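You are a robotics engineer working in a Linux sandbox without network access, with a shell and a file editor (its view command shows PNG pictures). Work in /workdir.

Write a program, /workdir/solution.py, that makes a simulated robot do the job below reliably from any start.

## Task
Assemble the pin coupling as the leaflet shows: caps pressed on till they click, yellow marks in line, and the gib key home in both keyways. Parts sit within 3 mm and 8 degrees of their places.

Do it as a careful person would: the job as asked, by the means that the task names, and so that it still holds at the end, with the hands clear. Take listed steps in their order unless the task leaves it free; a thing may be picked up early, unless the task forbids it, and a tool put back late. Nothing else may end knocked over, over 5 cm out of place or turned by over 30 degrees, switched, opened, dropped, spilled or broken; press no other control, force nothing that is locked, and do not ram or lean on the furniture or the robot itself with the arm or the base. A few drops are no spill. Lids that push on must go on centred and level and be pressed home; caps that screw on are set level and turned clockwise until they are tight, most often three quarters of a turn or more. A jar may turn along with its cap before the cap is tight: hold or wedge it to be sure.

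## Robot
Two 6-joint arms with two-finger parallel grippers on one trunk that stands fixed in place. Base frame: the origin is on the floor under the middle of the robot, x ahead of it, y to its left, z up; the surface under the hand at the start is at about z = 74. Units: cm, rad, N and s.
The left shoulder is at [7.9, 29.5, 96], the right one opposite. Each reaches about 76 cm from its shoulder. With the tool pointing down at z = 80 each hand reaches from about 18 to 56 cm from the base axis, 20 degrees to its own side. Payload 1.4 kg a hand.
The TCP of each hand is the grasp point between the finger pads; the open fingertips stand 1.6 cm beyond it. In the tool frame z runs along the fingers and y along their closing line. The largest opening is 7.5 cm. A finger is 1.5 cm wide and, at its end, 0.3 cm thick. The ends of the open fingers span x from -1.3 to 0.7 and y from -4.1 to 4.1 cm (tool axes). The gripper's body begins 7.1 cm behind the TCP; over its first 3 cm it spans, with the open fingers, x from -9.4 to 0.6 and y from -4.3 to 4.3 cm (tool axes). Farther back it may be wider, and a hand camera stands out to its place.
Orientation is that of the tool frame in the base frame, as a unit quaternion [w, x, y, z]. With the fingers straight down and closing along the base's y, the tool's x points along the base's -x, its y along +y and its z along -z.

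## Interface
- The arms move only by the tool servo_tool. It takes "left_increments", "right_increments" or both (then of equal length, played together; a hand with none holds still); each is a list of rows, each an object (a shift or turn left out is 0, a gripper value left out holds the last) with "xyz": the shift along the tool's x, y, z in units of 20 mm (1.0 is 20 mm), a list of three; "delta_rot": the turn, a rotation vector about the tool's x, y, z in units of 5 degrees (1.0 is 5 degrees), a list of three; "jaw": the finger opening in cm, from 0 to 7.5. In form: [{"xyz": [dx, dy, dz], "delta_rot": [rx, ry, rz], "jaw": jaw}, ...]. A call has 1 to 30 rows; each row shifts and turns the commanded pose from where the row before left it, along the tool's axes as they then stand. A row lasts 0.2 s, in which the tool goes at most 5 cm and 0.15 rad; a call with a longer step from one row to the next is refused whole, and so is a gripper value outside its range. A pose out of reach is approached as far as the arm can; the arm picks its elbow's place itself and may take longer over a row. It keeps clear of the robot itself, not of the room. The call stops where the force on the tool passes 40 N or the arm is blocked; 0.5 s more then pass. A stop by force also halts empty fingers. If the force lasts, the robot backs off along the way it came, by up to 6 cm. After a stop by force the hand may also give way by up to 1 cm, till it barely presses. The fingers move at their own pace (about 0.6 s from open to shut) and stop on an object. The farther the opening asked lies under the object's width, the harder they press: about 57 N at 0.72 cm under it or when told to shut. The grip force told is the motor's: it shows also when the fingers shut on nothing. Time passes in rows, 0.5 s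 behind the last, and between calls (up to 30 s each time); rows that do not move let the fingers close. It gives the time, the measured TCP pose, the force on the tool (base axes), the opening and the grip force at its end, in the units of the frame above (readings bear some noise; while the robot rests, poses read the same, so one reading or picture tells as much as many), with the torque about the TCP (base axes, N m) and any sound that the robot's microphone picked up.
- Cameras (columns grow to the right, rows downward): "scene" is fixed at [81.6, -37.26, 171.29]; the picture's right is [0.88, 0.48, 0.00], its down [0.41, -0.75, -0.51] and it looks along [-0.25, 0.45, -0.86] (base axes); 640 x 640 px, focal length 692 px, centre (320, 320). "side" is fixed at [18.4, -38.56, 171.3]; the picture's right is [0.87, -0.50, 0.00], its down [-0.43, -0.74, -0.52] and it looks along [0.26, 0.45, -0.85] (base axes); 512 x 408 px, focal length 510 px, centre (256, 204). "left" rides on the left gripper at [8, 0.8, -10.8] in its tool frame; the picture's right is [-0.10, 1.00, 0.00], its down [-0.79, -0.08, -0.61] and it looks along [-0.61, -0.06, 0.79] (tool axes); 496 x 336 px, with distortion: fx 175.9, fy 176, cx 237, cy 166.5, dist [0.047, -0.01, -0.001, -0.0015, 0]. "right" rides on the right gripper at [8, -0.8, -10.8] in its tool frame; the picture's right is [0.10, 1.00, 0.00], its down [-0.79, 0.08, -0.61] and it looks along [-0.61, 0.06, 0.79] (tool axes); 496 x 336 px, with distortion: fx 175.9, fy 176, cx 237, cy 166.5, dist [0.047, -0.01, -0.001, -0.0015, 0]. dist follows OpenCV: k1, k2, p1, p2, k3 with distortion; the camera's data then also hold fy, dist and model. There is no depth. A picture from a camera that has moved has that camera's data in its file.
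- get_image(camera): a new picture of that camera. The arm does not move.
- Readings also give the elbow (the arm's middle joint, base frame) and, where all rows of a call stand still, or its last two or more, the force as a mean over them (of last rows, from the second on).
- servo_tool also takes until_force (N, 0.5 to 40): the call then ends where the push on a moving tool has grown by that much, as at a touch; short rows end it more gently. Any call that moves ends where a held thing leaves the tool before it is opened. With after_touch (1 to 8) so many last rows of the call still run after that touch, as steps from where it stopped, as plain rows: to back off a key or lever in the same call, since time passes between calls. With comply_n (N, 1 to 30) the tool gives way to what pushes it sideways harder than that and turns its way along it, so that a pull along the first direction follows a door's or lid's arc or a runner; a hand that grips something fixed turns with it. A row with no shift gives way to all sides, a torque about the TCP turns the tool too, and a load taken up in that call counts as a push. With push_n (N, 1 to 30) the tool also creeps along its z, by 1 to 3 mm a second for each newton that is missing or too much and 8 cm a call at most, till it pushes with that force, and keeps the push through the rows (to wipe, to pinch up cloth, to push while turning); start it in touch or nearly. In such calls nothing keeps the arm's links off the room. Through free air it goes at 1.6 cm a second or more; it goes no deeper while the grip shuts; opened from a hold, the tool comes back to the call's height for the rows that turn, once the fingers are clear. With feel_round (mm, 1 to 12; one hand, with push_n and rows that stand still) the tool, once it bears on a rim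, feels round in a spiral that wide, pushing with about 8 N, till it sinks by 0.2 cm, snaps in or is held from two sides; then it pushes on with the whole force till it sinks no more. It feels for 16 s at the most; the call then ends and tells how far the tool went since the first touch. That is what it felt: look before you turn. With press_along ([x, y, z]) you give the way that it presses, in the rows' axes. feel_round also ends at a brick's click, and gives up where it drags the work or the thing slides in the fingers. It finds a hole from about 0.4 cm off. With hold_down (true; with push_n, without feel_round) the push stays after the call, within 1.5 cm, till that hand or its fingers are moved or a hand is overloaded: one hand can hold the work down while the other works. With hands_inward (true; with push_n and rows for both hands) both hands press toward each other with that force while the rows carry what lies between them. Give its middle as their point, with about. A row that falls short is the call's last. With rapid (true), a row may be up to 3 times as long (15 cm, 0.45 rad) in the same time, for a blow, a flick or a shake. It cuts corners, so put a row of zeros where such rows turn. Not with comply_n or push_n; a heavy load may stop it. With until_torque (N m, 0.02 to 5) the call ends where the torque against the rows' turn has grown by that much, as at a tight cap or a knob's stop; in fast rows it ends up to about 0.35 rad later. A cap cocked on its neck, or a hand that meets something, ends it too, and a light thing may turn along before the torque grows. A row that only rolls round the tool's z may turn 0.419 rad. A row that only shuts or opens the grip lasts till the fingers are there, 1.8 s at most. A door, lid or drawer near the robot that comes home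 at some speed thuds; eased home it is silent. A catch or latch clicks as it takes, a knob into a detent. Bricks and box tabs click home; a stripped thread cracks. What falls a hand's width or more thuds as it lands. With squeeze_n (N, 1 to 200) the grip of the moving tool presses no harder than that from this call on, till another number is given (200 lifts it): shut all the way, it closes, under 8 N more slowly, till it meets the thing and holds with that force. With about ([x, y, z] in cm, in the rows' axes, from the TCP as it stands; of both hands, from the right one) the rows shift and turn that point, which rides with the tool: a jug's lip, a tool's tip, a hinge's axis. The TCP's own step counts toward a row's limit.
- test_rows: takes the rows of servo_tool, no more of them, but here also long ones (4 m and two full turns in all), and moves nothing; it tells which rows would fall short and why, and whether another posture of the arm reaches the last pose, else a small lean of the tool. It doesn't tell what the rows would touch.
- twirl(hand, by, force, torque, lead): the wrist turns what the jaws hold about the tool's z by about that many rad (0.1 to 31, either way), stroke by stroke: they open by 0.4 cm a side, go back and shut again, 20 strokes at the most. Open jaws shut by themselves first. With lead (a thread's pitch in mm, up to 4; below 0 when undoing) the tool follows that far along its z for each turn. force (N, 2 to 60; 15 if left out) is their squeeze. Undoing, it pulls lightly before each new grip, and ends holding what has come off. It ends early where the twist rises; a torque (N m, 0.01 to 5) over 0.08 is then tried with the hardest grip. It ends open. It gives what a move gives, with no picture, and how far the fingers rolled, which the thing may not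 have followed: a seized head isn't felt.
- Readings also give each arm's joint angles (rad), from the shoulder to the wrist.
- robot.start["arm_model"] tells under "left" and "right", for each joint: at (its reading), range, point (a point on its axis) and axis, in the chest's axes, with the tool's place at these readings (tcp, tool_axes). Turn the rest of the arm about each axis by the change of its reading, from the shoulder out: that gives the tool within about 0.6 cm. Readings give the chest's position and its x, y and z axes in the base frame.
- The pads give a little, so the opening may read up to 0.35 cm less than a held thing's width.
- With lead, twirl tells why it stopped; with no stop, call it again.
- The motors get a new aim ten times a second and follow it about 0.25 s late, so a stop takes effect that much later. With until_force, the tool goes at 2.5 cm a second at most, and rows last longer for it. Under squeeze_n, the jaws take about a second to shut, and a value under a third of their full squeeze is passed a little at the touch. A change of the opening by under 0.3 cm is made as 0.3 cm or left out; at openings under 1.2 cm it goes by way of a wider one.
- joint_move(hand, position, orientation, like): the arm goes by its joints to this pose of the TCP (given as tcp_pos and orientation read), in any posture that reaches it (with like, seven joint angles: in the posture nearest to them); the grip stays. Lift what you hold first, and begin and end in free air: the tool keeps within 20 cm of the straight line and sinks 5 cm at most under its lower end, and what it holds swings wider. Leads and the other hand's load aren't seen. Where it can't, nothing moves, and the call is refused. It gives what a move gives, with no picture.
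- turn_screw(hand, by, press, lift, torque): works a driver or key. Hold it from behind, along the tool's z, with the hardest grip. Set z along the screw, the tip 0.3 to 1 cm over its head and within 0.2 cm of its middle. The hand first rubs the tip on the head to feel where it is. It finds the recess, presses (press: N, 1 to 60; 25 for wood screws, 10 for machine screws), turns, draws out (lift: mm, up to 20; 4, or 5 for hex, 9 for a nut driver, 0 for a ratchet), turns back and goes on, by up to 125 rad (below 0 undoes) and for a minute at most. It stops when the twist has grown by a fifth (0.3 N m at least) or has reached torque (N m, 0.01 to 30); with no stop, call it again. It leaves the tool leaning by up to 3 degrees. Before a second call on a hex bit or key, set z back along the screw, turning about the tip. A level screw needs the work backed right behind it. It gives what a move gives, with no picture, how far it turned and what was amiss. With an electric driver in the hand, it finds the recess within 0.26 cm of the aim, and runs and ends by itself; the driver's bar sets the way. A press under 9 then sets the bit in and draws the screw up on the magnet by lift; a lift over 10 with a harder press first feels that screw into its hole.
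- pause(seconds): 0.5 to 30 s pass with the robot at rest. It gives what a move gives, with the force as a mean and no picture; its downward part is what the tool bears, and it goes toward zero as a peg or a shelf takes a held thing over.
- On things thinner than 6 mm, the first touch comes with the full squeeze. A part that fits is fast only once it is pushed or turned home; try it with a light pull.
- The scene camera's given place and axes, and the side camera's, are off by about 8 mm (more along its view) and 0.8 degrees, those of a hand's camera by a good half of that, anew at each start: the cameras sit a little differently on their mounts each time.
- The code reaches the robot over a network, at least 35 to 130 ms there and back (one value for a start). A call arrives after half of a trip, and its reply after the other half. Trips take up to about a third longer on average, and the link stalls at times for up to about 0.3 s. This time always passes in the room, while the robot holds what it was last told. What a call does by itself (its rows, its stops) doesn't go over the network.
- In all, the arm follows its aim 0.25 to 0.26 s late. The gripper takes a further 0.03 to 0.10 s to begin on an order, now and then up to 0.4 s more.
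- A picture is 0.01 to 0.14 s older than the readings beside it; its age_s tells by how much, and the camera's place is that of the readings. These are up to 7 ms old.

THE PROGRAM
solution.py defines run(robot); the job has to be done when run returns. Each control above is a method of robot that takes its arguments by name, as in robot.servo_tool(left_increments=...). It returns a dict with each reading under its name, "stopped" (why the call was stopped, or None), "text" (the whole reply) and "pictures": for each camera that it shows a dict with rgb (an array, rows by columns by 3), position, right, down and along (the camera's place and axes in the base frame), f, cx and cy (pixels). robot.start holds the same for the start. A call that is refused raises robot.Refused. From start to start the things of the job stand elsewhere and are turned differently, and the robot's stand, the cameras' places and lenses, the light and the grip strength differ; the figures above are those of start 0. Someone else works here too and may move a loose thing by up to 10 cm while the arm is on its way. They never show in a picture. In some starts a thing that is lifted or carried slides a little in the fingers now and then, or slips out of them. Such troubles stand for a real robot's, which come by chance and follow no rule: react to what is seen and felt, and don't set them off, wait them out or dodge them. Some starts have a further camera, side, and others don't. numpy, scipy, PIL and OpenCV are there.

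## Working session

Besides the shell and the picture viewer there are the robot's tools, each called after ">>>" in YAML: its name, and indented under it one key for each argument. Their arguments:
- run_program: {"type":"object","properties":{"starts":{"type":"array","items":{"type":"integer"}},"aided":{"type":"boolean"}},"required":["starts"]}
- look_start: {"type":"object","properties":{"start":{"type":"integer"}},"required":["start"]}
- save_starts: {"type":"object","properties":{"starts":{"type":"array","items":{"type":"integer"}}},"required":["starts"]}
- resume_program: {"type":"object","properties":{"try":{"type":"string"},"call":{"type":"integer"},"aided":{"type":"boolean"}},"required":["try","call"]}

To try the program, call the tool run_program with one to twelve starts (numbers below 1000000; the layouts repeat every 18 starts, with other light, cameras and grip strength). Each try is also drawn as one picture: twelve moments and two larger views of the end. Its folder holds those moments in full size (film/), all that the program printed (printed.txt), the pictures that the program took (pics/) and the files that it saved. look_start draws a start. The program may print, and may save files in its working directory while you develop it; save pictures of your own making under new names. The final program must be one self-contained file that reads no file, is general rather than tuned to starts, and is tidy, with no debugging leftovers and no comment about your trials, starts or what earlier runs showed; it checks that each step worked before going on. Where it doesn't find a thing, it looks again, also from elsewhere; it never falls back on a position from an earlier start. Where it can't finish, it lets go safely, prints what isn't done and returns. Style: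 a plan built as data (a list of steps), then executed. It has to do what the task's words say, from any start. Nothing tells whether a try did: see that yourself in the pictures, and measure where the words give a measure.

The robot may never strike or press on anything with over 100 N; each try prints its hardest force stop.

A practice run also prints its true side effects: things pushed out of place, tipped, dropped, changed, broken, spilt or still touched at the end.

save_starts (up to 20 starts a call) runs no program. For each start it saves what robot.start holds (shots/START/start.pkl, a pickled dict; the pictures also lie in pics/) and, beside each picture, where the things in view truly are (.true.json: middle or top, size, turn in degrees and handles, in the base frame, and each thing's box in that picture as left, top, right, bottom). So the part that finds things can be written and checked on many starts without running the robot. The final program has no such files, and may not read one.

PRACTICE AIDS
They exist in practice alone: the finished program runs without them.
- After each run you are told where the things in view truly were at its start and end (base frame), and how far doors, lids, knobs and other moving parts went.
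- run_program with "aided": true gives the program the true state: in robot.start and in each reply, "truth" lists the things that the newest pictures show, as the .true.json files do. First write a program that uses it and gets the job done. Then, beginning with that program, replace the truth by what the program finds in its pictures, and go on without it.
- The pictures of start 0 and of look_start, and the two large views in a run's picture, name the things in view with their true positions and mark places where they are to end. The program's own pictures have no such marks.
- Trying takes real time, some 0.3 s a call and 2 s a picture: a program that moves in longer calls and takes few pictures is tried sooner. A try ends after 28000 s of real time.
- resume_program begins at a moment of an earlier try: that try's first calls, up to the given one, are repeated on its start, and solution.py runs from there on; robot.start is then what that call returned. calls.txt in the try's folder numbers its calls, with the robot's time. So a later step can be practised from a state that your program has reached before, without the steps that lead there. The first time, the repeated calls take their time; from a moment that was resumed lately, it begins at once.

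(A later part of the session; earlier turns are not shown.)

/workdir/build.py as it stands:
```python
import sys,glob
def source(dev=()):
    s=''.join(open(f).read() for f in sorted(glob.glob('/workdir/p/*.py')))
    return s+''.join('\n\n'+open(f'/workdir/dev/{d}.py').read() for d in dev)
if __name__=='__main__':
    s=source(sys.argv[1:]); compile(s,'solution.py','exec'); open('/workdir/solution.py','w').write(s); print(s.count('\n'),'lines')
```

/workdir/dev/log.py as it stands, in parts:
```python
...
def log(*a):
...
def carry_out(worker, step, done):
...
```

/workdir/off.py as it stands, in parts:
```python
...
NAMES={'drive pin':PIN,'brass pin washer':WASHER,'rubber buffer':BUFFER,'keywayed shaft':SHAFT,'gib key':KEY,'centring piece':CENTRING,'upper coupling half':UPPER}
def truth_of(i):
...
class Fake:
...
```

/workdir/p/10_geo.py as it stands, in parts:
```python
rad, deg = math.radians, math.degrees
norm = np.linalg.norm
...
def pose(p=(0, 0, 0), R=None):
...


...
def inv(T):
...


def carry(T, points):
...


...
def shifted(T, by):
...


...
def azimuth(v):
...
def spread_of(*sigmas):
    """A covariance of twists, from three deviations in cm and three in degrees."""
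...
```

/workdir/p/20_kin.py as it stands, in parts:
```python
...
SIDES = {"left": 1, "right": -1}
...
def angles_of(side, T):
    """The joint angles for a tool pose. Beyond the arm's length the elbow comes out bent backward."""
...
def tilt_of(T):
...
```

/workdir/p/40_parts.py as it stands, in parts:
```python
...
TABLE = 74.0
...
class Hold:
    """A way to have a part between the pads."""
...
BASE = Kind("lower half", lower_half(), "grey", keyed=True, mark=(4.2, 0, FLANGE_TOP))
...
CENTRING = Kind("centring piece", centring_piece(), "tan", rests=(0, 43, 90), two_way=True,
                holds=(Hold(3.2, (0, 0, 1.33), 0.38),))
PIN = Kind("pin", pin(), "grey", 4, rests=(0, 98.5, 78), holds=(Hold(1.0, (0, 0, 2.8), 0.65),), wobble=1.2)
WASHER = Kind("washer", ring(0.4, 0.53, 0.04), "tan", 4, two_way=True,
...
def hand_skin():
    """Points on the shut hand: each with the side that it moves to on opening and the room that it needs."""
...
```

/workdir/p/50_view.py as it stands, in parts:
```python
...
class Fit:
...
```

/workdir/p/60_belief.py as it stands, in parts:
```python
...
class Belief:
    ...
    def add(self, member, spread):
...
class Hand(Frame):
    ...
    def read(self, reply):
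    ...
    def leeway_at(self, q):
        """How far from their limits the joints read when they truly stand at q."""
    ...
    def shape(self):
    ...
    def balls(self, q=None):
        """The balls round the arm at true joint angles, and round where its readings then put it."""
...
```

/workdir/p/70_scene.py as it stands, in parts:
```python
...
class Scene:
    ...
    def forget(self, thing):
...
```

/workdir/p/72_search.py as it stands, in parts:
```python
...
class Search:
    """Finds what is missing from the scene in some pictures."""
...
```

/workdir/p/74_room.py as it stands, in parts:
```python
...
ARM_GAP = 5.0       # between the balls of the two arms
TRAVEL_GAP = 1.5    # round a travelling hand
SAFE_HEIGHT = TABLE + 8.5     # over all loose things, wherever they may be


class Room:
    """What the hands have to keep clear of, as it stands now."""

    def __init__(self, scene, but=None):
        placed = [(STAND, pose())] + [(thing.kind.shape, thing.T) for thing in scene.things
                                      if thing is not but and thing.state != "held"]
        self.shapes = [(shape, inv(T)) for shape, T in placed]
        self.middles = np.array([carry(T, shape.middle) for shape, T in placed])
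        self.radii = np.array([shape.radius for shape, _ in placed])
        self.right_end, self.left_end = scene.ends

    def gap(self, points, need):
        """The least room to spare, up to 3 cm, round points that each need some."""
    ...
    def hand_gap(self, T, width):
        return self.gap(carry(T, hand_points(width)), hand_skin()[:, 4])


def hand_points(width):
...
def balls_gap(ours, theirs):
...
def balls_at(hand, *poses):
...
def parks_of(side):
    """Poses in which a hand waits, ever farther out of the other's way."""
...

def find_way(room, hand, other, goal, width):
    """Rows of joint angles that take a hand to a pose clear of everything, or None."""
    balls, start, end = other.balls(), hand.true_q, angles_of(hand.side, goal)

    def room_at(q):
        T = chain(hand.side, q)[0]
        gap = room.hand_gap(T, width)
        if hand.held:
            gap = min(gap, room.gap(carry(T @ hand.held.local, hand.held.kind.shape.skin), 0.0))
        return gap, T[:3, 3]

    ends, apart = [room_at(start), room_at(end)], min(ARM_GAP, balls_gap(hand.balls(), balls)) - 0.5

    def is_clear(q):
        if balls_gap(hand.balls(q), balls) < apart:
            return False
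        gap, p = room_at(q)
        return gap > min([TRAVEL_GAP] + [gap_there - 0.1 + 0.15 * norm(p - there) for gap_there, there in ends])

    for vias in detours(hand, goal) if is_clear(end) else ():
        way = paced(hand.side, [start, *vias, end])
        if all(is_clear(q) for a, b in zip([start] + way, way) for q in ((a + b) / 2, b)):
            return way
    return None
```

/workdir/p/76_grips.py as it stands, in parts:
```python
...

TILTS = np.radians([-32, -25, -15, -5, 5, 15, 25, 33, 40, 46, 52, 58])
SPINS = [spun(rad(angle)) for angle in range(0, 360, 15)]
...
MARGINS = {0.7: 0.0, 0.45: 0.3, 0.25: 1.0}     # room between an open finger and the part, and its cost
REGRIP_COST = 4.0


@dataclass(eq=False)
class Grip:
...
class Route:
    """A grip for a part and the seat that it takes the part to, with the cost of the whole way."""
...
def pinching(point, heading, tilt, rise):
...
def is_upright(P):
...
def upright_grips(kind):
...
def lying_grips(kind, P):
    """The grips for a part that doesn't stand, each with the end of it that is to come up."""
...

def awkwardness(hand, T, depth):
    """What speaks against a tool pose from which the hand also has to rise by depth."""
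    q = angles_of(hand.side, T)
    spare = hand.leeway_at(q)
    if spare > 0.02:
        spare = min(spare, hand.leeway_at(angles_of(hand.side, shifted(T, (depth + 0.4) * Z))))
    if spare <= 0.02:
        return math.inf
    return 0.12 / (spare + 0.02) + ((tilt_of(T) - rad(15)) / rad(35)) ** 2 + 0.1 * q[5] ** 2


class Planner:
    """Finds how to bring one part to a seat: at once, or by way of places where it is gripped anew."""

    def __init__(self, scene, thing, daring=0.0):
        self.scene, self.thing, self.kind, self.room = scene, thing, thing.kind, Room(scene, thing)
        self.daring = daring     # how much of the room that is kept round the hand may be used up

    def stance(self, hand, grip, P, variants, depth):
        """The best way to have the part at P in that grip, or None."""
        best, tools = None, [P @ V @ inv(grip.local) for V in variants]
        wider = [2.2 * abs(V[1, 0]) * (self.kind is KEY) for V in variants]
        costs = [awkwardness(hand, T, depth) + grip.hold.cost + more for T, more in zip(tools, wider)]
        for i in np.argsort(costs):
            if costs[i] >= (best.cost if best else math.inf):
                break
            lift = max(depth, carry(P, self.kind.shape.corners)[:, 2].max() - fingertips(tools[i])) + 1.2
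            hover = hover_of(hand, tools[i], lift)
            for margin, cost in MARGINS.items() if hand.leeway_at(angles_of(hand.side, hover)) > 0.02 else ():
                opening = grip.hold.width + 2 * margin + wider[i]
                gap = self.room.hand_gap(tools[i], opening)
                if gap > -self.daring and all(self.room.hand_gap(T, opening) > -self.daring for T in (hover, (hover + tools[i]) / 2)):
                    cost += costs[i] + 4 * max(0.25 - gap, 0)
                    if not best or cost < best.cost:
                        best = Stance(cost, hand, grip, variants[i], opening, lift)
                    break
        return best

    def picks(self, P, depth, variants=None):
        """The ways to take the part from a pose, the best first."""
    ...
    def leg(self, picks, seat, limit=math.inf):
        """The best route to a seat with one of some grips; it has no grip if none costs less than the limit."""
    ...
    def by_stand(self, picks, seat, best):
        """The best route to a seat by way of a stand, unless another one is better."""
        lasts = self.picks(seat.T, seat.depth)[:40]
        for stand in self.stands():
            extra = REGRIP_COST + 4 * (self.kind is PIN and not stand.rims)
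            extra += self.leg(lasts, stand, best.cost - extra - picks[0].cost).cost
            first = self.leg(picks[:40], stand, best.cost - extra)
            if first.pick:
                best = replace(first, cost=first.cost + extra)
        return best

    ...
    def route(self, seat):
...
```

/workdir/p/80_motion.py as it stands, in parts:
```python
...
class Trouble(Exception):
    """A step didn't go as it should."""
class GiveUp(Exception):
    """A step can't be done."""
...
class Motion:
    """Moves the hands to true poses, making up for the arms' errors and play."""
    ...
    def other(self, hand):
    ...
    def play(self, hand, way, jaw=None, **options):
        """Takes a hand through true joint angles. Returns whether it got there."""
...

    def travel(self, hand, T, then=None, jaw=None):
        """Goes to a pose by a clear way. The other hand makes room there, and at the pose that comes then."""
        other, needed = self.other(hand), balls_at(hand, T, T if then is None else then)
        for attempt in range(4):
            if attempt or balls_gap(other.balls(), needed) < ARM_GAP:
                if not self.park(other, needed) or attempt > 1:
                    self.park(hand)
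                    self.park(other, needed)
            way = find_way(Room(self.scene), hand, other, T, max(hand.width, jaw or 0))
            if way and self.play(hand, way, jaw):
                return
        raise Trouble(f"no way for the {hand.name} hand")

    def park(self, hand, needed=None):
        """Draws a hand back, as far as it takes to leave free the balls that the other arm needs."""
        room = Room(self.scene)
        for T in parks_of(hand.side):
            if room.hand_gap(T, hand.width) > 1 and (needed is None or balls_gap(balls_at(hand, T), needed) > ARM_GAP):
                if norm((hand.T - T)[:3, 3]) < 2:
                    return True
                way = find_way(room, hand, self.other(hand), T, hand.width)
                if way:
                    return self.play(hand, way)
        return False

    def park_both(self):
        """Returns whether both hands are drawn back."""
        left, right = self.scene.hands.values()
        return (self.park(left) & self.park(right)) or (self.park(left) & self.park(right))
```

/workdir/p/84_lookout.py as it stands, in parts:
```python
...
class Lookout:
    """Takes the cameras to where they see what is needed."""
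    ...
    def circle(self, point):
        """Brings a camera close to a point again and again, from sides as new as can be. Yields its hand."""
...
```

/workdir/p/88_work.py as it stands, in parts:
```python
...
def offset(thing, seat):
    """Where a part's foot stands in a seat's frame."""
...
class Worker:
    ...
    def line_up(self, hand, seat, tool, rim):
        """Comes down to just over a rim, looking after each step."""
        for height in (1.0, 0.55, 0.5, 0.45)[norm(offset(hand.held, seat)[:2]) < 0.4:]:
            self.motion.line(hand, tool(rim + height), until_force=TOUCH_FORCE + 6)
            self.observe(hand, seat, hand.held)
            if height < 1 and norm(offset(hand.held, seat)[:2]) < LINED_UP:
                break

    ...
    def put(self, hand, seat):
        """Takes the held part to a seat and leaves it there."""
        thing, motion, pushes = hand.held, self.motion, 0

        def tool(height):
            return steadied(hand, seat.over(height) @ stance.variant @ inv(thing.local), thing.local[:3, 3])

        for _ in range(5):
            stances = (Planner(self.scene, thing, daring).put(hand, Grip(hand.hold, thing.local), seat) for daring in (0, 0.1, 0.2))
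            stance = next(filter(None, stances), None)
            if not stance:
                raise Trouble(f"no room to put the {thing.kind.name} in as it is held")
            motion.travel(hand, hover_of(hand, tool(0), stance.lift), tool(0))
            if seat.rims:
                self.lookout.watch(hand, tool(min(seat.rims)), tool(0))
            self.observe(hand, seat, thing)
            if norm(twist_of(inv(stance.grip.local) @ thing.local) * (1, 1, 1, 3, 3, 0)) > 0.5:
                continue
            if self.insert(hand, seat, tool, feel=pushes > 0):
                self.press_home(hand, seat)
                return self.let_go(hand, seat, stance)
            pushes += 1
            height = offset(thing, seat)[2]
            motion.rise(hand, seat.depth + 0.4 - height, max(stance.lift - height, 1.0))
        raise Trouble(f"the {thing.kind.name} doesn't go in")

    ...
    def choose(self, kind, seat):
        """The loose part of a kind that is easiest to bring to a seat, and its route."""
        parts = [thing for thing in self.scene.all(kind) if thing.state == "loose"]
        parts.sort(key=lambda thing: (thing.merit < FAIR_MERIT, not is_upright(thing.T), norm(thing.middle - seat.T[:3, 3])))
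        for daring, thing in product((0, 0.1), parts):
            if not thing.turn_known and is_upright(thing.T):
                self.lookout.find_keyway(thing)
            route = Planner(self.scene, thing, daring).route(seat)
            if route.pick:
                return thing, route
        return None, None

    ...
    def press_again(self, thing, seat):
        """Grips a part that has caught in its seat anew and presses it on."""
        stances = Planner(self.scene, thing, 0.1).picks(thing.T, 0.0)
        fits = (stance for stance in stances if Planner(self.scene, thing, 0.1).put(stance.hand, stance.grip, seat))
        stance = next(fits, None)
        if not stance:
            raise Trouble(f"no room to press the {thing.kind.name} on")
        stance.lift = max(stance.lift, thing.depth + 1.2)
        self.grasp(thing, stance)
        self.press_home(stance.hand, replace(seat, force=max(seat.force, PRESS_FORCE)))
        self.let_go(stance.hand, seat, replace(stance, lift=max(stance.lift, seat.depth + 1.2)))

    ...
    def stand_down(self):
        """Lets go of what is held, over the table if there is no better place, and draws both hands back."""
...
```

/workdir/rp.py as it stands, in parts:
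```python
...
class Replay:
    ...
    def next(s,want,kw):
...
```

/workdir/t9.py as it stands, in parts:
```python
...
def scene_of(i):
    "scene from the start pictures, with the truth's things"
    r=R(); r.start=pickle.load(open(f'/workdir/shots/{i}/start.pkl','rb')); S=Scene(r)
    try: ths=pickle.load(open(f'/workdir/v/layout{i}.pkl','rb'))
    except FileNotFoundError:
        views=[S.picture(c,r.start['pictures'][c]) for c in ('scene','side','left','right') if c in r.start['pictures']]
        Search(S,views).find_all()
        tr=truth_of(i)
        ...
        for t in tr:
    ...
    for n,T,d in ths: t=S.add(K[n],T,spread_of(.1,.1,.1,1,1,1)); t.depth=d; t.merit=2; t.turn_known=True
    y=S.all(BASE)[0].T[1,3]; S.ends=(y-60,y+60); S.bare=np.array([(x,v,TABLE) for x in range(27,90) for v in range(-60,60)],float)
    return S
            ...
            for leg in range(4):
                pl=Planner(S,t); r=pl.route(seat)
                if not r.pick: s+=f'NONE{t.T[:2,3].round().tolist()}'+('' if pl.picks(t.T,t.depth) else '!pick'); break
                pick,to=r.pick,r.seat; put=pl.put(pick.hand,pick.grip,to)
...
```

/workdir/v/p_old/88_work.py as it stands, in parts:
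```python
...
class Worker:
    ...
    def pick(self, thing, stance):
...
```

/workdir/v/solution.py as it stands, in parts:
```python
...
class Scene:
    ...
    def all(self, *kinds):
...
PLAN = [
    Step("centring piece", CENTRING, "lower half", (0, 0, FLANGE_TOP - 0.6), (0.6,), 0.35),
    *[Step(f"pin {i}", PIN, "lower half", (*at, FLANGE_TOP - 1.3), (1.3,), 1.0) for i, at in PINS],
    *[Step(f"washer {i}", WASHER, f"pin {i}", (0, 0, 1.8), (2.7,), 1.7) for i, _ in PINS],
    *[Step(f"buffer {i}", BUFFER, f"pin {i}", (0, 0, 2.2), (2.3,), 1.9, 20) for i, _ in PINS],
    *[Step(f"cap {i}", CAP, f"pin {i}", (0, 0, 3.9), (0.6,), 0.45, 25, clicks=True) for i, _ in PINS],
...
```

```bash
cd /workdir && python3 - <<'E'
def sub(path,a,b):
    path='/workdir/p/'+path; s=open(path).read(); assert a in s,(path,a); open(path,'w').write(s.replace(a,b,1))
sub('76_grips.py','''            extra += self.leg(lasts, stand, best.cost - extra - picks[0].cost).cost
            first = self.leg(picks[:40], stand, best.cost - extra)
            if first.pick:
                best = replace(first, cost=first.cost + extra)
''','''            second = self.leg(lasts, stand, best.cost - extra - picks[0].cost)
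            first = self.leg(picks[:40], stand, best.cost - extra - second.cost) if second.pick else Route()
            if first.pick:
                best = replace(first, cost=first.cost + second.cost + extra)
''')
E
cat > t39.py <<'E'
exec(open('/workdir/t9.py').read().split("if __name__")[0])
for i,k,p in ((6,PIN,(71,12)),(10,CENTRING,(61,20)),(12,PIN,(77,31))):
    S=scene_of(i); t=min(S.all(k),key=lambda t:norm(t.T[:2,3]-p)); print(i,t.T[:3,3],t.T[:3,2],t.depth,[(x['centre'],x['tilt']) for x in truth_of(i) if NAMES.get(x['name']) is k])
    print('  near',[(o.kind.name,o.T[:3,3].round(1).tolist()) for o in S.things if o is not t and norm(o.middle-t.middle)<o.kind.shape.radius+6])
    pl=Planner(S,t); h=S.hands['left']; rows=[]
    for g,vs in ([(g,SPINS) for g in upright_grips(k)] if is_upright(t.T) else lying_grips(k,t.T)):
        for V in vs:
            T=t.T@V@inv(g.local); lw=h.leeway_at(angles_of(1,T)); 
            if lw>-0.03: rows.append((round(deg(tilt_of(T))),round(deg(azimuth(T[:3,1]))-90),round(lw,3),round(h.leeway_at(angles_of(1,shifted(T,(t.depth+.4)*Z))),3),round(pl.room.hand_gap(T,g.hold.width+.5),2)))
    print('  ',len(upright_grips(k)),np.array(rows).tolist()[:24])
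E
python3 t39.py
```

```text
6 [70.64 12.09 74.  ] [ 0. -0.  1.] 0.0 [([69.8, 10.8, 76.2], 0), ([49.2, 30.7, 76.2], 0), ([42.5, 9.7, 76.2], 0), ([40.0, -6.8, 76.2], 0)]
  near [('leaflet', [76.0, 0.8, 74.1]), ('pin', [69.8, 10.8, 74.0])]
   12 [[40.0, -15.0, -0.024, -0.025, -0.47], [46.0, 0.0, 0.046, 0.045, -0.65], [46.0, 15.0, -0.021, -0.022, -0.54], [46.0, -45.0, -0.012, -0.013, -0.32], [46.0, -30.0, 0.05, 0.05, -0.35], [46.0, -15.0, 0.07, 0.069, -0.47], [52.0, 0.0, 0.127, 0.127, -0.68], [52.0, 15.0, 0.052, 0.052, -0.55], [52.0, -45.0, 0.062, 0.062, -0.32], [52.0, -30.0, 0.132, 0.132, -0.38], [52.0, -15.0, 0.154, 0.154, -0.46], [58.0, 0.0, 0.197, 0.198, -0.79], [58.0, 15.0, 0.116, 0.117, -0.79], [58.0, 30.0, -0.015, -0.015, -1.05], [58.0, -60.0, 0.001, 0.001, -1.58], [58.0, -45.0, 0.127, 0.128, -1.41], [58.0, -30.0, 0.203, 0.203, -0.4], [58.0, -15.0, 0.226, 0.227, -0.79]]
10 [60.65 20.24 74.52] [-0.31 -0.57  0.76] 0.0 [([60.3, 19.6, 75.4], 43)]
  near [('leaflet', [72.9, 7.5, 74.1]), ('key rack', [63.0, 23.7, 74.0]), ('gib key', [65.4, 17.8, 74.6])]
   12 [[-32.0, -119.0, 0.053, 0.053, -0.24], [-32.0, -119.0, 0.053, 0.053, -0.36], [-25.0, -119.0, 0.046, 0.046, -0.27], [-25.0, -119.0, 0.046, 0.045, -0.31], [-15.0, -119.0, 0.025, 0.024, -0.28], [-15.0, -119.0, 0.025, 0.024, -0.23], [-5.0, -119.0, -0.008, -0.01, -0.33], [-5.0, -119.0, -0.009, -0.01, -0.28], [25.0, 61.0, 0.002, 0.0, -0.29], [25.0, 61.0, 0.001, -0.001, -0.25], [33.0, 61.0, 0.032, 0.03, -0.32], [33.0, 61.0, 0.031, 0.03, -0.32], [40.0, 61.0, 0.052, 0.051, -0.35], [40.0, 61.0, 0.052, 0.05, -0.27], [46.0, 61.0, 0.065, 0.064, -0.57], [46.0, 61.0, 0.065, 0.064, -0.56], [52.0, 61.0, 0.074, 0.073, -0.8], [52.0, 61.0, 0.073, 0.072, -0.55], [58.0, 61.0, 0.078, 0.078, -1.05], [58.0, 61.0, 0.077, 0.077, -0.97], [-32.0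, -119.0, 0.053, 0.053, -0.47], [-32.0, -119.0, 0.053, 0.053, -0.67], [-25.0, -119.0, 0.046, 0.046, -0.51], [-25.0, -119.0, 0.046, 0.045, -0.55]]
12 [76.8 31.  74. ] [0. 0. 1.] 0 [([76.8, 31.0, 76.2], 0), ([59.3, 43.9, 76.2], 0), ([41.2, 17.1, 76.2], 0), ([32.2, 34.2, 76.2], 0)]
  near []
   12 [[52.0, -12.0, -0.021, -0.021, 0.18], [52.0, 3.0, -0.004, -0.004, 0.18], [58.0, -27.0, -0.02, -0.019, 0.39], [58.0, -12.0, 0.048, 0.049, -1.41], [58.0, 3.0, 0.067, 0.067, -1.45], [58.0, 18.0, 0.034, 0.034, -1.56]]
```

```bash
cd /workdir && cat > t39.py <<'E'
exec(open('/workdir/t9.py').read().split("if __name__")[0])
S=scene_of(12); t=min(S.all(PIN),key=lambda t:norm(t.T[:2,3]-(77,31))); h=S.hands['left']
print([(o.kind.name,o.T[:3,3].round(1).tolist()) for o in S.things if o.T[1,3]>15])
pl=Planner(S,t)
for z,rise in ((2.8,.65),(3.3,.5)):
  for tilt in (49,52,55,58,61,64):
    print(z,tilt,[(hd,round(h.leeway_at(angles_of(1,T)),3).item(),round(pl.room.hand_gap(T,1.9),2).item()) for hd in (-20,-10,0,10,20) for T in [pinching(carry(t.T,(0,0,z)),rad(hd),rad(tilt),rise)]])
E
python3 t39.py; ls shots/12/pics
```

```text
[('key rack', [62.7, 23.3, 73.9]), ('pin rack', [37.9, 31.2, 74.0]), ('washer rack', [47.6, 33.8, 74.0]), ('pin', [76.8, 31.0, 74.0]), ('washer', [50.1, 40.3, 76.0]), ('pin', [59.3, 43.9, 74.0]), ('washer', [48.5, 35.8, 76.0]), ('pin', [41.2, 17.1, 74.0]), ('washer', [46.8, 31.3, 76.0]), ('pin', [32.2, 34.2, 74.0]), ('washer', [45.2, 26.8, 76.0]), ('shaft', [49.7, 51.2, 74.0]), ('gib key', [62.7, 16.7, 74.6])]
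2.8 49 [(-20, -0.086, 1.05), (-10, -0.055, 1.05), (0, -0.043, 1.05), (10, -0.052, 1.06), (20, -0.08, 1.06)]
2.8 52 [(-20, -0.049, 0.3), (-10, -0.016, 0.18), (0, -0.004, 0.18), (10, -0.012, 0.18), (20, -0.042, 0.19)]
2.8 55 [(-20, -0.014, 0.07), (-10, 0.021, -0.69), (0, 0.033, -0.69), (10, 0.024, -0.69), (20, -0.007, -0.69)]
2.8 58 [(-20, 0.018, 0.03), (-10, 0.054, -1.45), (0, 0.067, -1.45), (10, 0.057, -1.56), (20, 0.025, -1.56)]
2.8 61 [(-20, 0.047, -0.48), (-10, 0.083, -1.59), (0, 0.097, -1.59), (10, 0.087, -1.6), (20, 0.054, -1.6)]
2.8 64 [(-20, 0.071, -1.35), (-10, 0.108, -1.62), (0, 0.122, -1.7), (10, 0.112, -1.7), (20, 0.078, -1.7)]
3.3 49 [(-20, -0.084, 1.7), (-10, -0.052, 1.7), (0, -0.041, 1.7), (10, -0.049, 1.71), (20, -0.078, 1.71)]
3.3 52 [(-20, -0.045, 0.89), (-10, -0.011, 0.83), (0, 0.001, 0.83), (10, -0.008, 0.83), (20, -0.038, 0.84)]
3.3 55 [(-20, -0.008, 0.23), (-10, 0.027, -0.04), (0, 0.04, -0.05), (10, 0.031, -0.04), (20, -0.001, -0.04)]
3.3 58 [(-20, 0.027, 0.09), (-10, 0.063, -0.8), (0, 0.076, -0.8), (10, 0.067, -0.91), (20, 0.034, -0.91)]
3.3 61 [(-20, 0.058, 0.05), (-10, 0.095, -1.58), (0, 0.109, -1.61), (10, 0.099, -1.64), (20, 0.066, -1.63)]
3.3 64 [(-20, 0.084, -0.7), (-10, 0.123, -1.45), (0, 0.137, -1.44), (10, 0.127, -1.7), (20, 0.092, -1.7)]
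000_left.json
000_left.png
000_left.true.json
000_right.json
000_right.png
000_right.true.json
000_scene.json
000_scene.png
000_scene.true.json
000_side.json
000_side.png
000_side.true.json
```

View /workdir/shots/12/pics/000_scene.png

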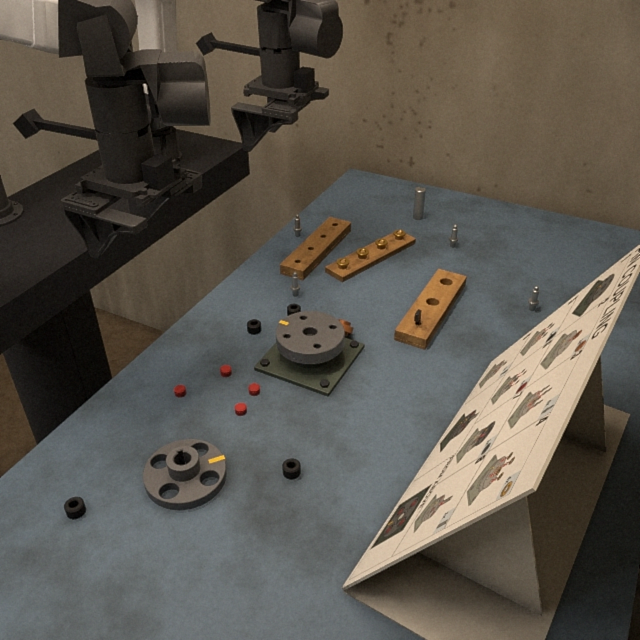

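```bash
cd /workdir && cat > ed.py <<'E'
def sub(path,a,b):
    path='/workdir/'+(path if '/' in path else 'p/'+path); s=open(path).read(); assert a in s,(path,a); open(path,'w').write(s.replace(a,b,1))
def between(path,a,b,new):
    path='/workdir/'+(path if '/' in path else 'p/'+path); s=open(path).read(); i=s.index(a); j=s.index(b,i) if b else len(s); open(path,'w').write(s[:i]+new+s[j:])
E
python3 - <<'E'
from ed import *
sub('40_parts.py','holds=(Hold(3.2, (0, 0, 1.33), 0.38),))','holds=(Hold(3.2, (0, 0, 1.33), 0.38), Hold(2.0, (0, 0, 1.98), 0.25, cost=3.0)))')
sub('40_parts.py','''holds=(Hold(1.0, (0, 0, 2.8), 0.65),), wobble=1.2)''','''wobble=1.2,
           holds=(Hold(1.0, (0, 0, 2.8), 0.65), Hold(1.0, (0, 0, 3.35), 0.5, cost=1.5)))''')
sub('76_grips.py','46, 52, 58])','46, 51, 55, 58, 62])')
sub('74_room.py','def __init__(self, scene, but=None):','def __init__(self, scene, but=None, care=1.0):')
sub('74_room.py','''        self.right_end, self.left_end = scene.ends
''','''        self.right_end, self.left_end = scene.ends
        self.need = care * hand_skin()[:, 4]
''')
sub('74_room.py','hand_points(width)), hand_skin()[:, 4])','hand_points(width)), self.need)')
sub('76_grips.py','''def awkwardness(hand, T, depth):''','''def awkwardness(hand, T, depth, least):''')
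sub('76_grips.py','if spare > 0.02:','if spare > least:')
sub('76_grips.py','if spare <= 0.02:','if spare <= least:')
between('76_grips.py','    def __init__(self, scene, thing, daring','    def stance(','''    def __init__(self, scene, thing, care=1.0):
        self.scene, self.thing, self.kind, self.room = scene, thing, thing.kind, Room(scene, thing, care)
        self.least_leeway = 0.02 * care

''')
sub('76_grips.py','awkwardness(hand, T, depth) +','awkwardness(hand, T, depth, self.least_leeway) +')
sub('76_grips.py','angles_of(hand.side, hover)) > 0.02 else ():','angles_of(hand.side, hover)) > self.least_leeway else ():')
sub('76_grips.py','if gap > -self.daring and all(self.room.hand_gap(T, opening) > -self.daring for T','if gap > 0 and all(self.room.hand_gap(T, opening) > 0 for T')
sub('76_grips.py','REGRIP_COST = 4.0\n','REGRIP_COST = 4.0\nCARES = (1.0, 0.5, 0.1)     # shares of the usual room round the hand and its joints, to be tried in turn\n')
sub('88_work.py','(Planner(self.scene, thing, daring).put(hand, Grip(hand.hold, thing.local), seat) for daring in (0, 0.1, 0.2))','(Planner(self.scene, thing, care).put(hand, Grip(hand.hold, thing.local), seat) for care in CARES)')
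sub('88_work.py','for daring, thing in product((0, 0.1), parts):','for care, thing in product(CARES, parts):')
sub('88_work.py','Planner(self.scene, thing, daring).route(seat)','Planner(self.scene, thing, care).route(seat)')
sub('88_work.py','''        stances = Planner(self.scene, thing, 0.1).picks(thing.T, 0.0)
        fits = (stance for stance in stances if Planner(self.scene, thing, 0.1).put(stance.hand, stance.grip, seat))
        stance = next(fits, None)
''','''        planner = Planner(self.scene, thing, 0.5)
        stance = next((pick for pick in planner.picks(thing.T, thing.depth) if planner.put(pick.hand, pick.grip, seat)), None)
''')
sub('88_work.py','''        stance.lift = max(stance.lift, thing.depth + 1.2)
''','')
sub('./t9.py',"pl=Planner(S,t); r=pl.route(seat)\n","for care in CARES:\n                    pl=Planner(S,t,care); r=pl.route(seat)\n                    if r.pick: break\n                    s+='~'\n")
sub('./t9.py',"    y=S.all(BASE)[0]","    for t in [t for t in S.things if t.kind.holds and (t.T[0,3]>77.5 or any(o.kind is t.kind and norm(o.middle-t.middle)<2 for o in S.things[S.things.index(t)+1:]))]: S.forget(t)\n    y=S.all(BASE)[0]")
E
cat > t10.py <<'E'
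"blind dry run: planning and travel only"
exec(open('/workdir/t9.py').read().split("if __name__")[0])
import traceback,pickle
OFFLINE=True
V='-v' in sys.argv
class Dummy:
    class seen_t(dict):
        def __contains__(s,k): return True
        def __missing__(s,k): return Fit(k.T,k.T,0,0,1,0,False)
    def __init__(s): s.seen=Dummy.seen_t(); s.eye=np.zeros(3)
def dry(i):
    S=scene_of(i); rob=Fake(S.robot.start); S.robot=rob; rob.n=0; rob.clock=0; rob.pics=0
    st=rob.servo_tool; W=Worker.__new__(Worker); W.scene=S; W.motion=Motion(rob,S); W.lookout=Lookout(S,W.motion); rob.least=9
    def servo(**kw):
        n=[k for k in SIDES if k+'_increments' in kw][0]; h=S.hands[n]; assert 0<len(kw[n+'_increments'])<=30
        r=st(**kw); rob.n+=1; rob.clock=r['clock']; r['text']=''; r['stopped']=None; rob.last=r
        if r[n+'_grip_width']==0: r[n+'_grip_width']=rob.r[n+'_grip_width']=rob.hold.width
        if 'push_n' in kw: r['heard']='snap'
        rob.least=min(rob.least,balls_gap(S.hands['left'].balls(),S.hands['right'].balls()))
        return r
    rob.servo_tool=servo
    def look(*a,**k): rob.pics+=1; return Dummy()
    S.look=look; Search.worth=lambda s,t:(2,1); Search.joint_merit=lambda *a,**k:0; Lookout.survey=lambda s,swing=0:None
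    def grasp(t,stance): rob.hold=stance.grip.hold; Worker.grasp(W,t,stance)
    W.grasp=grasp
    def lower(hand,T,force,**k): return Motion.lower(W.motion,hand,shifted(T,Z) if hand.held else T,force,**k)
    W.motion.lower=lower
    W.lookout.find_keyway=lambda t:len(list(islice(W.lookout.circle(carry(t.T,(0,0,5.5))),3)))==3 or print('few views')
    DEV['robot']=rob
    base=S.all(BASE)[0]; done={'lower half':base}; t0=time.time(); bad=[]
    for step in PLAN:
        try: carry_out(W,step,done)
        except GiveUp as e:
            bad.append(f'{step.name}: {e}')
            for h in S.hands.values():
                if h.held: S.forget(h.held); h.held=None
            t=S.add(step.kind,pose(step.at),spread_of(.1,.1,.1,1,1,1),done[step.on]); t.state='seated'; done[step.name]=t
    W.stand_down()
    print(i,'cpu',round(time.time()-t0),'sim',round(rob.clock),'calls',rob.n,'pics',rob.pics,'apart',round(rob.least,1),bad,flush=True)
DEV={}
if V: exec(open('/workdir/dev/log.py').read())
for i in sys.argv[1:]:
    if i[0]!='-': dry(int(i))
E
python3 t9.py 6 10 12 & python3 t10.py 0 10; wait
```

```text
6 6 cen L33/1 | pin L46/3 L40/2 L33/2 L33/1 | was L40/3 L40/2 L40/3 L33/2 | buf R25/1 R33/2 R40/2 R33/1 | cap R33/2 R33/2 R40/2 R33/2 | upp R51/4 | sha L40/2 | gib L40/14>R62/6
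10 6 cen L-8/13 | pin L25/1 R25/1 L25/1 L25/1 | was L25/2 L33/2 L33/2 L25/1 | buf L40/2 R25/1 L33/1 R25/1 | cap R46/3 R25/1 R33/2 R25/1 | upp R51/4 | sha L46/3 | gib L40/9>R40/2
12 7 cen L25/1 | pin L55/9 L33/1 L25/1 L15/1 | was L25/1 L25/1 L25/1 L25/1 | buf L25/1 R33/2 R33/2 L25/1 | cap L25/1 R33/2 L25/2 L25/1 | upp R40/2 | sha L25/2 | gib L33/10>R46/3Traceback (most recent call last):
  File "/workdir/t10.py", line 43, in <module>
    if i[0]!='-': dry(int(i))
                  ~~~^^^^^^^^
  File "/workdir/t10.py", line 32, in dry
    try: carry_out(W,step,done)
         ~~~~~~~~~^^^^^^^^^^^^^
  File "solution.py", line 2316, in carry_out
  File "solution.py", line 2251, in fit_part
  File "solution.py", line 2217, in bring
  File "solution.py", line 2141, in put
  File "solution.py", line 2104, in insert
  File "solution.py", line 2089, in line_up
    print("failed:", failed)
                      ^^^^^^
TypeError: slice indices must be integers or None or have an __index__ method
```

```bash
cd /workdir && python3 - <<'E'
from ed import *
sub('88_work.py','for height in (1.0, 0.55, 0.5, 0.45)[norm(offset(hand.held, seat)[:2]) < 0.4:]:','for height in [1.0] * bool(norm(offset(hand.held, seat)[:2]) > 0.4) + [0.55, 0.5, 0.45]:')
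E
(timeout 560 python3 t10.py 0 1 2 3 4 5 6 7 8 > v/o1.txt 2>&1 &) ; timeout 560 python3 t10.py 10 12 9 11 13 14 15 16 17 > v/o2.txt 2>&1; sleep 5; cut -c1-300 v/o1.txt v/o2.txt | uniq -c
```

```text
     11 no way for the right hand
      1 0 cpu 52 sim 439 calls 258 pics 278 apart 5.6 ['gib key: the gib key could not be put in']
      1 1 cpu 21 sim 439 calls 264 pics 290 apart 6.0 ['pin 4: no pin can be found or reached']
      1 2 cpu 18 sim 430 calls 256 pics 282 apart 5.7 []
      1 3 cpu 20 sim 483 calls 278 pics 290 apart 6.1 []
     12 no way for the right hand
      1 4 cpu 41 sim 437 calls 254 pics 274 apart 5.5 ['pin 1: the pin could not be put in']
      1 10 cpu 17 sim 455 calls 269 pics 295 apart 5.6 []
      1 12 cpu 19 sim 455 calls 269 pics 295 apart 6.1 []
      1 9 cpu 16 sim 454 calls 268 pics 295 apart 5.3 []
      1 11 cpu 22 sim 468 calls 270 pics 290 apart 5.8 []
      1 13 cpu 16 sim 446 calls 268 pics 295 apart 5.6 []
      1 14 cpu 19 sim 467 calls 271 pics 290 apart 5.1 []
      1 15 cpu 16 sim 466 calls 273 pics 295 apart 5.8 []
      1 16 cpu 18 sim 429 calls 255 pics 282 apart 5.6 []
      1 no way for the right hand
      1 17 cpu 22 sim 465 calls 276 pics 295 apart 6.0 []
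```

```bash
cd /workdir && cat > t40.py <<'E'
import sys
src=open('/workdir/t10.py').read().split("for i in sys.argv")[0]; exec(src)
tr=Motion.travel; seen=[]
def travel(s,hand,T,then=None,jaw=None):
    try: tr(s,hand,T,then,jaw)
    except Trouble:
        o=s.other(hand); q=angles_of(hand.side,T)
        print('FAIL',hand.name,'held',hand.held and hand.held.kind.name,'at',hand.T[:3,3],'goal',T[:3,3],'q',q,'tilt',round(deg(tilt_of(T))),'other',o.T[:3,3],'gap',balls_gap(balls_at(hand,T),o.balls()),'room',Room(s.scene).hand_gap(T,max(hand.width,jaw or 0)),[round(balls_gap(balls_at(o,P),balls_at(hand,T)),1) for P in parks_of(o.side)],[round(Room(s.scene).hand_gap(P,7.5),1) for P in parks_of(o.side)],s.scene.ends)
        raise GiveUp('x')
Motion.travel=travel
for i in sys.argv[1:]: dry(int(i))
E
python3 t40.py 0 & python3 t40.py 4 17; wait
```

```text
FAIL right held pin at [ 44.51 -13.29  80.38] goal [52.81 -9.03 85.05] q [0.41 0.67 1.51 0.39 0.06 0.1 ] tilt 33 other [32.85 32.82 99.  ] gap 30.84326279579809 room 3.0 [np.float64(30.8), np.float64(35.6), np.float64(44.3), np.float64(45.3)] [3.0, 3.0, np.float64(-4.4), np.float64(-11.4)] (np.float64(-71.01997225852358), np.float64(48.98002774147643))
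4 cpu 28 sim 437 calls 254 pics 274 apart 5.5 ['pin 1: x']
FAIL right held None at [ 32.85 -32.82  99.  ] goal [37.02 27.23 81.21] q [ 1.08  1.09  1.06  0.1  -0.02 -0.02] tilt 51 other [32.85 32.82 99.  ] gap 5.102856013797788 room 2.134988561539336 [np.float64(5.1), np.float64(7.4), np.float64(13.3), np.float64(17.8)] [3.0, 3.0, np.float64(2.8), np.float64(2.5)] (np.float64(-50.994795131392394), np.float64(69.0052048686076))
0 cpu 30 sim 439 calls 258 pics 278 apart 5.6 ['gib key: x']
FAIL right held pin at [32.19 22.22 79.63] goal [47.92 -8.83 85.08] q [0.46 0.52 1.76 0.29 0.03 0.05] tilt 33 other [32.85 32.82 99.  ] gap 29.1469431277252 room 3.0 [np.float64(29.1), np.float64(33.6), np.float64(42.4), np.float64(44.1)] [3.0, 3.0, np.float64(0.7), np.float64(-6.4)] (np.float64(-66.01306649773248), np.float64(53.98693350226752))
17 cpu 22 sim 423 calls 255 pics 274 apart 6.0 ['pin 4: x']
```

```bash
cd /workdir && python3 - <<'E'
from ed import *
between('80_motion.py','    def travel(','    def park_both','''    def travel(self, hand, T, then=None, jaw=None):
        """Goes to a pose by a clear way. The other hand makes room there, and at the pose that comes then."""
        other, needed = self.other(hand), balls_at(hand, T, T if then is None else then)
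        for attempt, care in enumerate((1.0, 1.0, 0.5, 0.1)):
            if attempt or balls_gap(other.balls(), needed) < ARM_GAP:
                if not self.park(other, needed, 5.0 * attempt) or attempt > 2:
                    self.park(hand)
                    self.park(other, needed, 5.0 * attempt)
            way = find_way(Room(self.scene), hand, other, T, max(hand.width, jaw or 0), care)
            if way and self.play(hand, way, jaw):
                return
            needed = np.concatenate([needed, hand.balls()], axis=1)
        raise Trouble(f"no way for the {hand.name} hand")

    def park(self, hand, needed=None, spare=0.0):
        """Draws a hand back, so far that the balls that the other arm needs are free, if it can with some to spare."""
        room = Room(self.scene)
        parks = [(math.inf if needed is None else balls_gap(balls_at(hand, T), needed) - ARM_GAP, T)
                 for T in parks_of(hand.side) if room.hand_gap(T, hand.width) > 1]
        for care, (gap, T) in product(CARES, sorted(parks, key=lambda park: max(spare - park[0], 0))):
            if gap > 0 and norm((hand.T - T)[:3, 3]) < 2:
                return True
            way = gap > 0 and find_way(room, hand, self.other(hand), T, hand.width, care)
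            if way:
                return self.play(hand, way)
        return False

''')
sub('76_grips.py','CARES = (1.0, 0.5, 0.1)     # shares of the usual room round the hand and its joints, to be tried in turn\n','')
sub('74_room.py','SAFE_HEIGHT = TABLE + 8.5     # over all loose things, wherever they may be\n','SAFE_HEIGHT = TABLE + 8.5     # over all loose things, wherever they may be\nCARES = (1.0, 0.5, 0.1)       # shares of the usual room round the hand and its joints, to be tried in turn\n')
sub('74_room.py','def find_way(room, hand, other, goal, width):','def find_way(room, hand, other, goal, width, care=1.0):')
sub('74_room.py','min(ARM_GAP, balls_gap(hand.balls(), balls)) - 0.5','min(ARM_GAP, balls_gap(hand.balls(), balls)) - 1.5 + care')
sub('74_room.py','''        return gap > min([TRAVEL_GAP] + [gap_there - 0.1 + 0.15 * norm(p - there) for gap_there, there in ends])''','''        return gap > min([care * TRAVEL_GAP] + [there - 0.3 + care * (0.2 + 0.15 * norm(p - end)) for there, end in ends])''')
E
python3 t40.py 0 5 6 & python3 t40.py 4 17 7 8; wait; cut -c1-200 v/o1.txt | uniq -c | tail -5
```

```text
0 cpu 28 sim 466 calls 274 pics 295 apart 5.6 []
4 cpu 31 sim 437 calls 257 pics 282 apart 5.5 []
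5 cpu 30 sim 468 calls 260 pics 282 apart 5.4 []
17 cpu 30 sim 437 calls 261 pics 282 apart 6.0 []
6 cpu 23 sim 451 calls 270 pics 295 apart 5.6 []
7 cpu 26 sim 447 calls 263 pics 282 apart 5.7 []
8 cpu 24 sim 503 calls 278 pics 290 apart 6.0 []
      1 5 cpu 20 sim 468 calls 260 pics 282 apart 5.4 []
     11 no way for the right hand
      1 6 cpu 71 sim 422 calls 254 pics 278 apart 5.6 ['gib key: the gib key could not be put in']
     12 no way for the right hand
      1 7 cpu 94 sim 430 calls 251 pics 269 apart 5.7 ['pin 4: the pin could not be put in']
```

```bash
cd /workdir && python3 build.py rec log goon
```

```text
2439 lines
```

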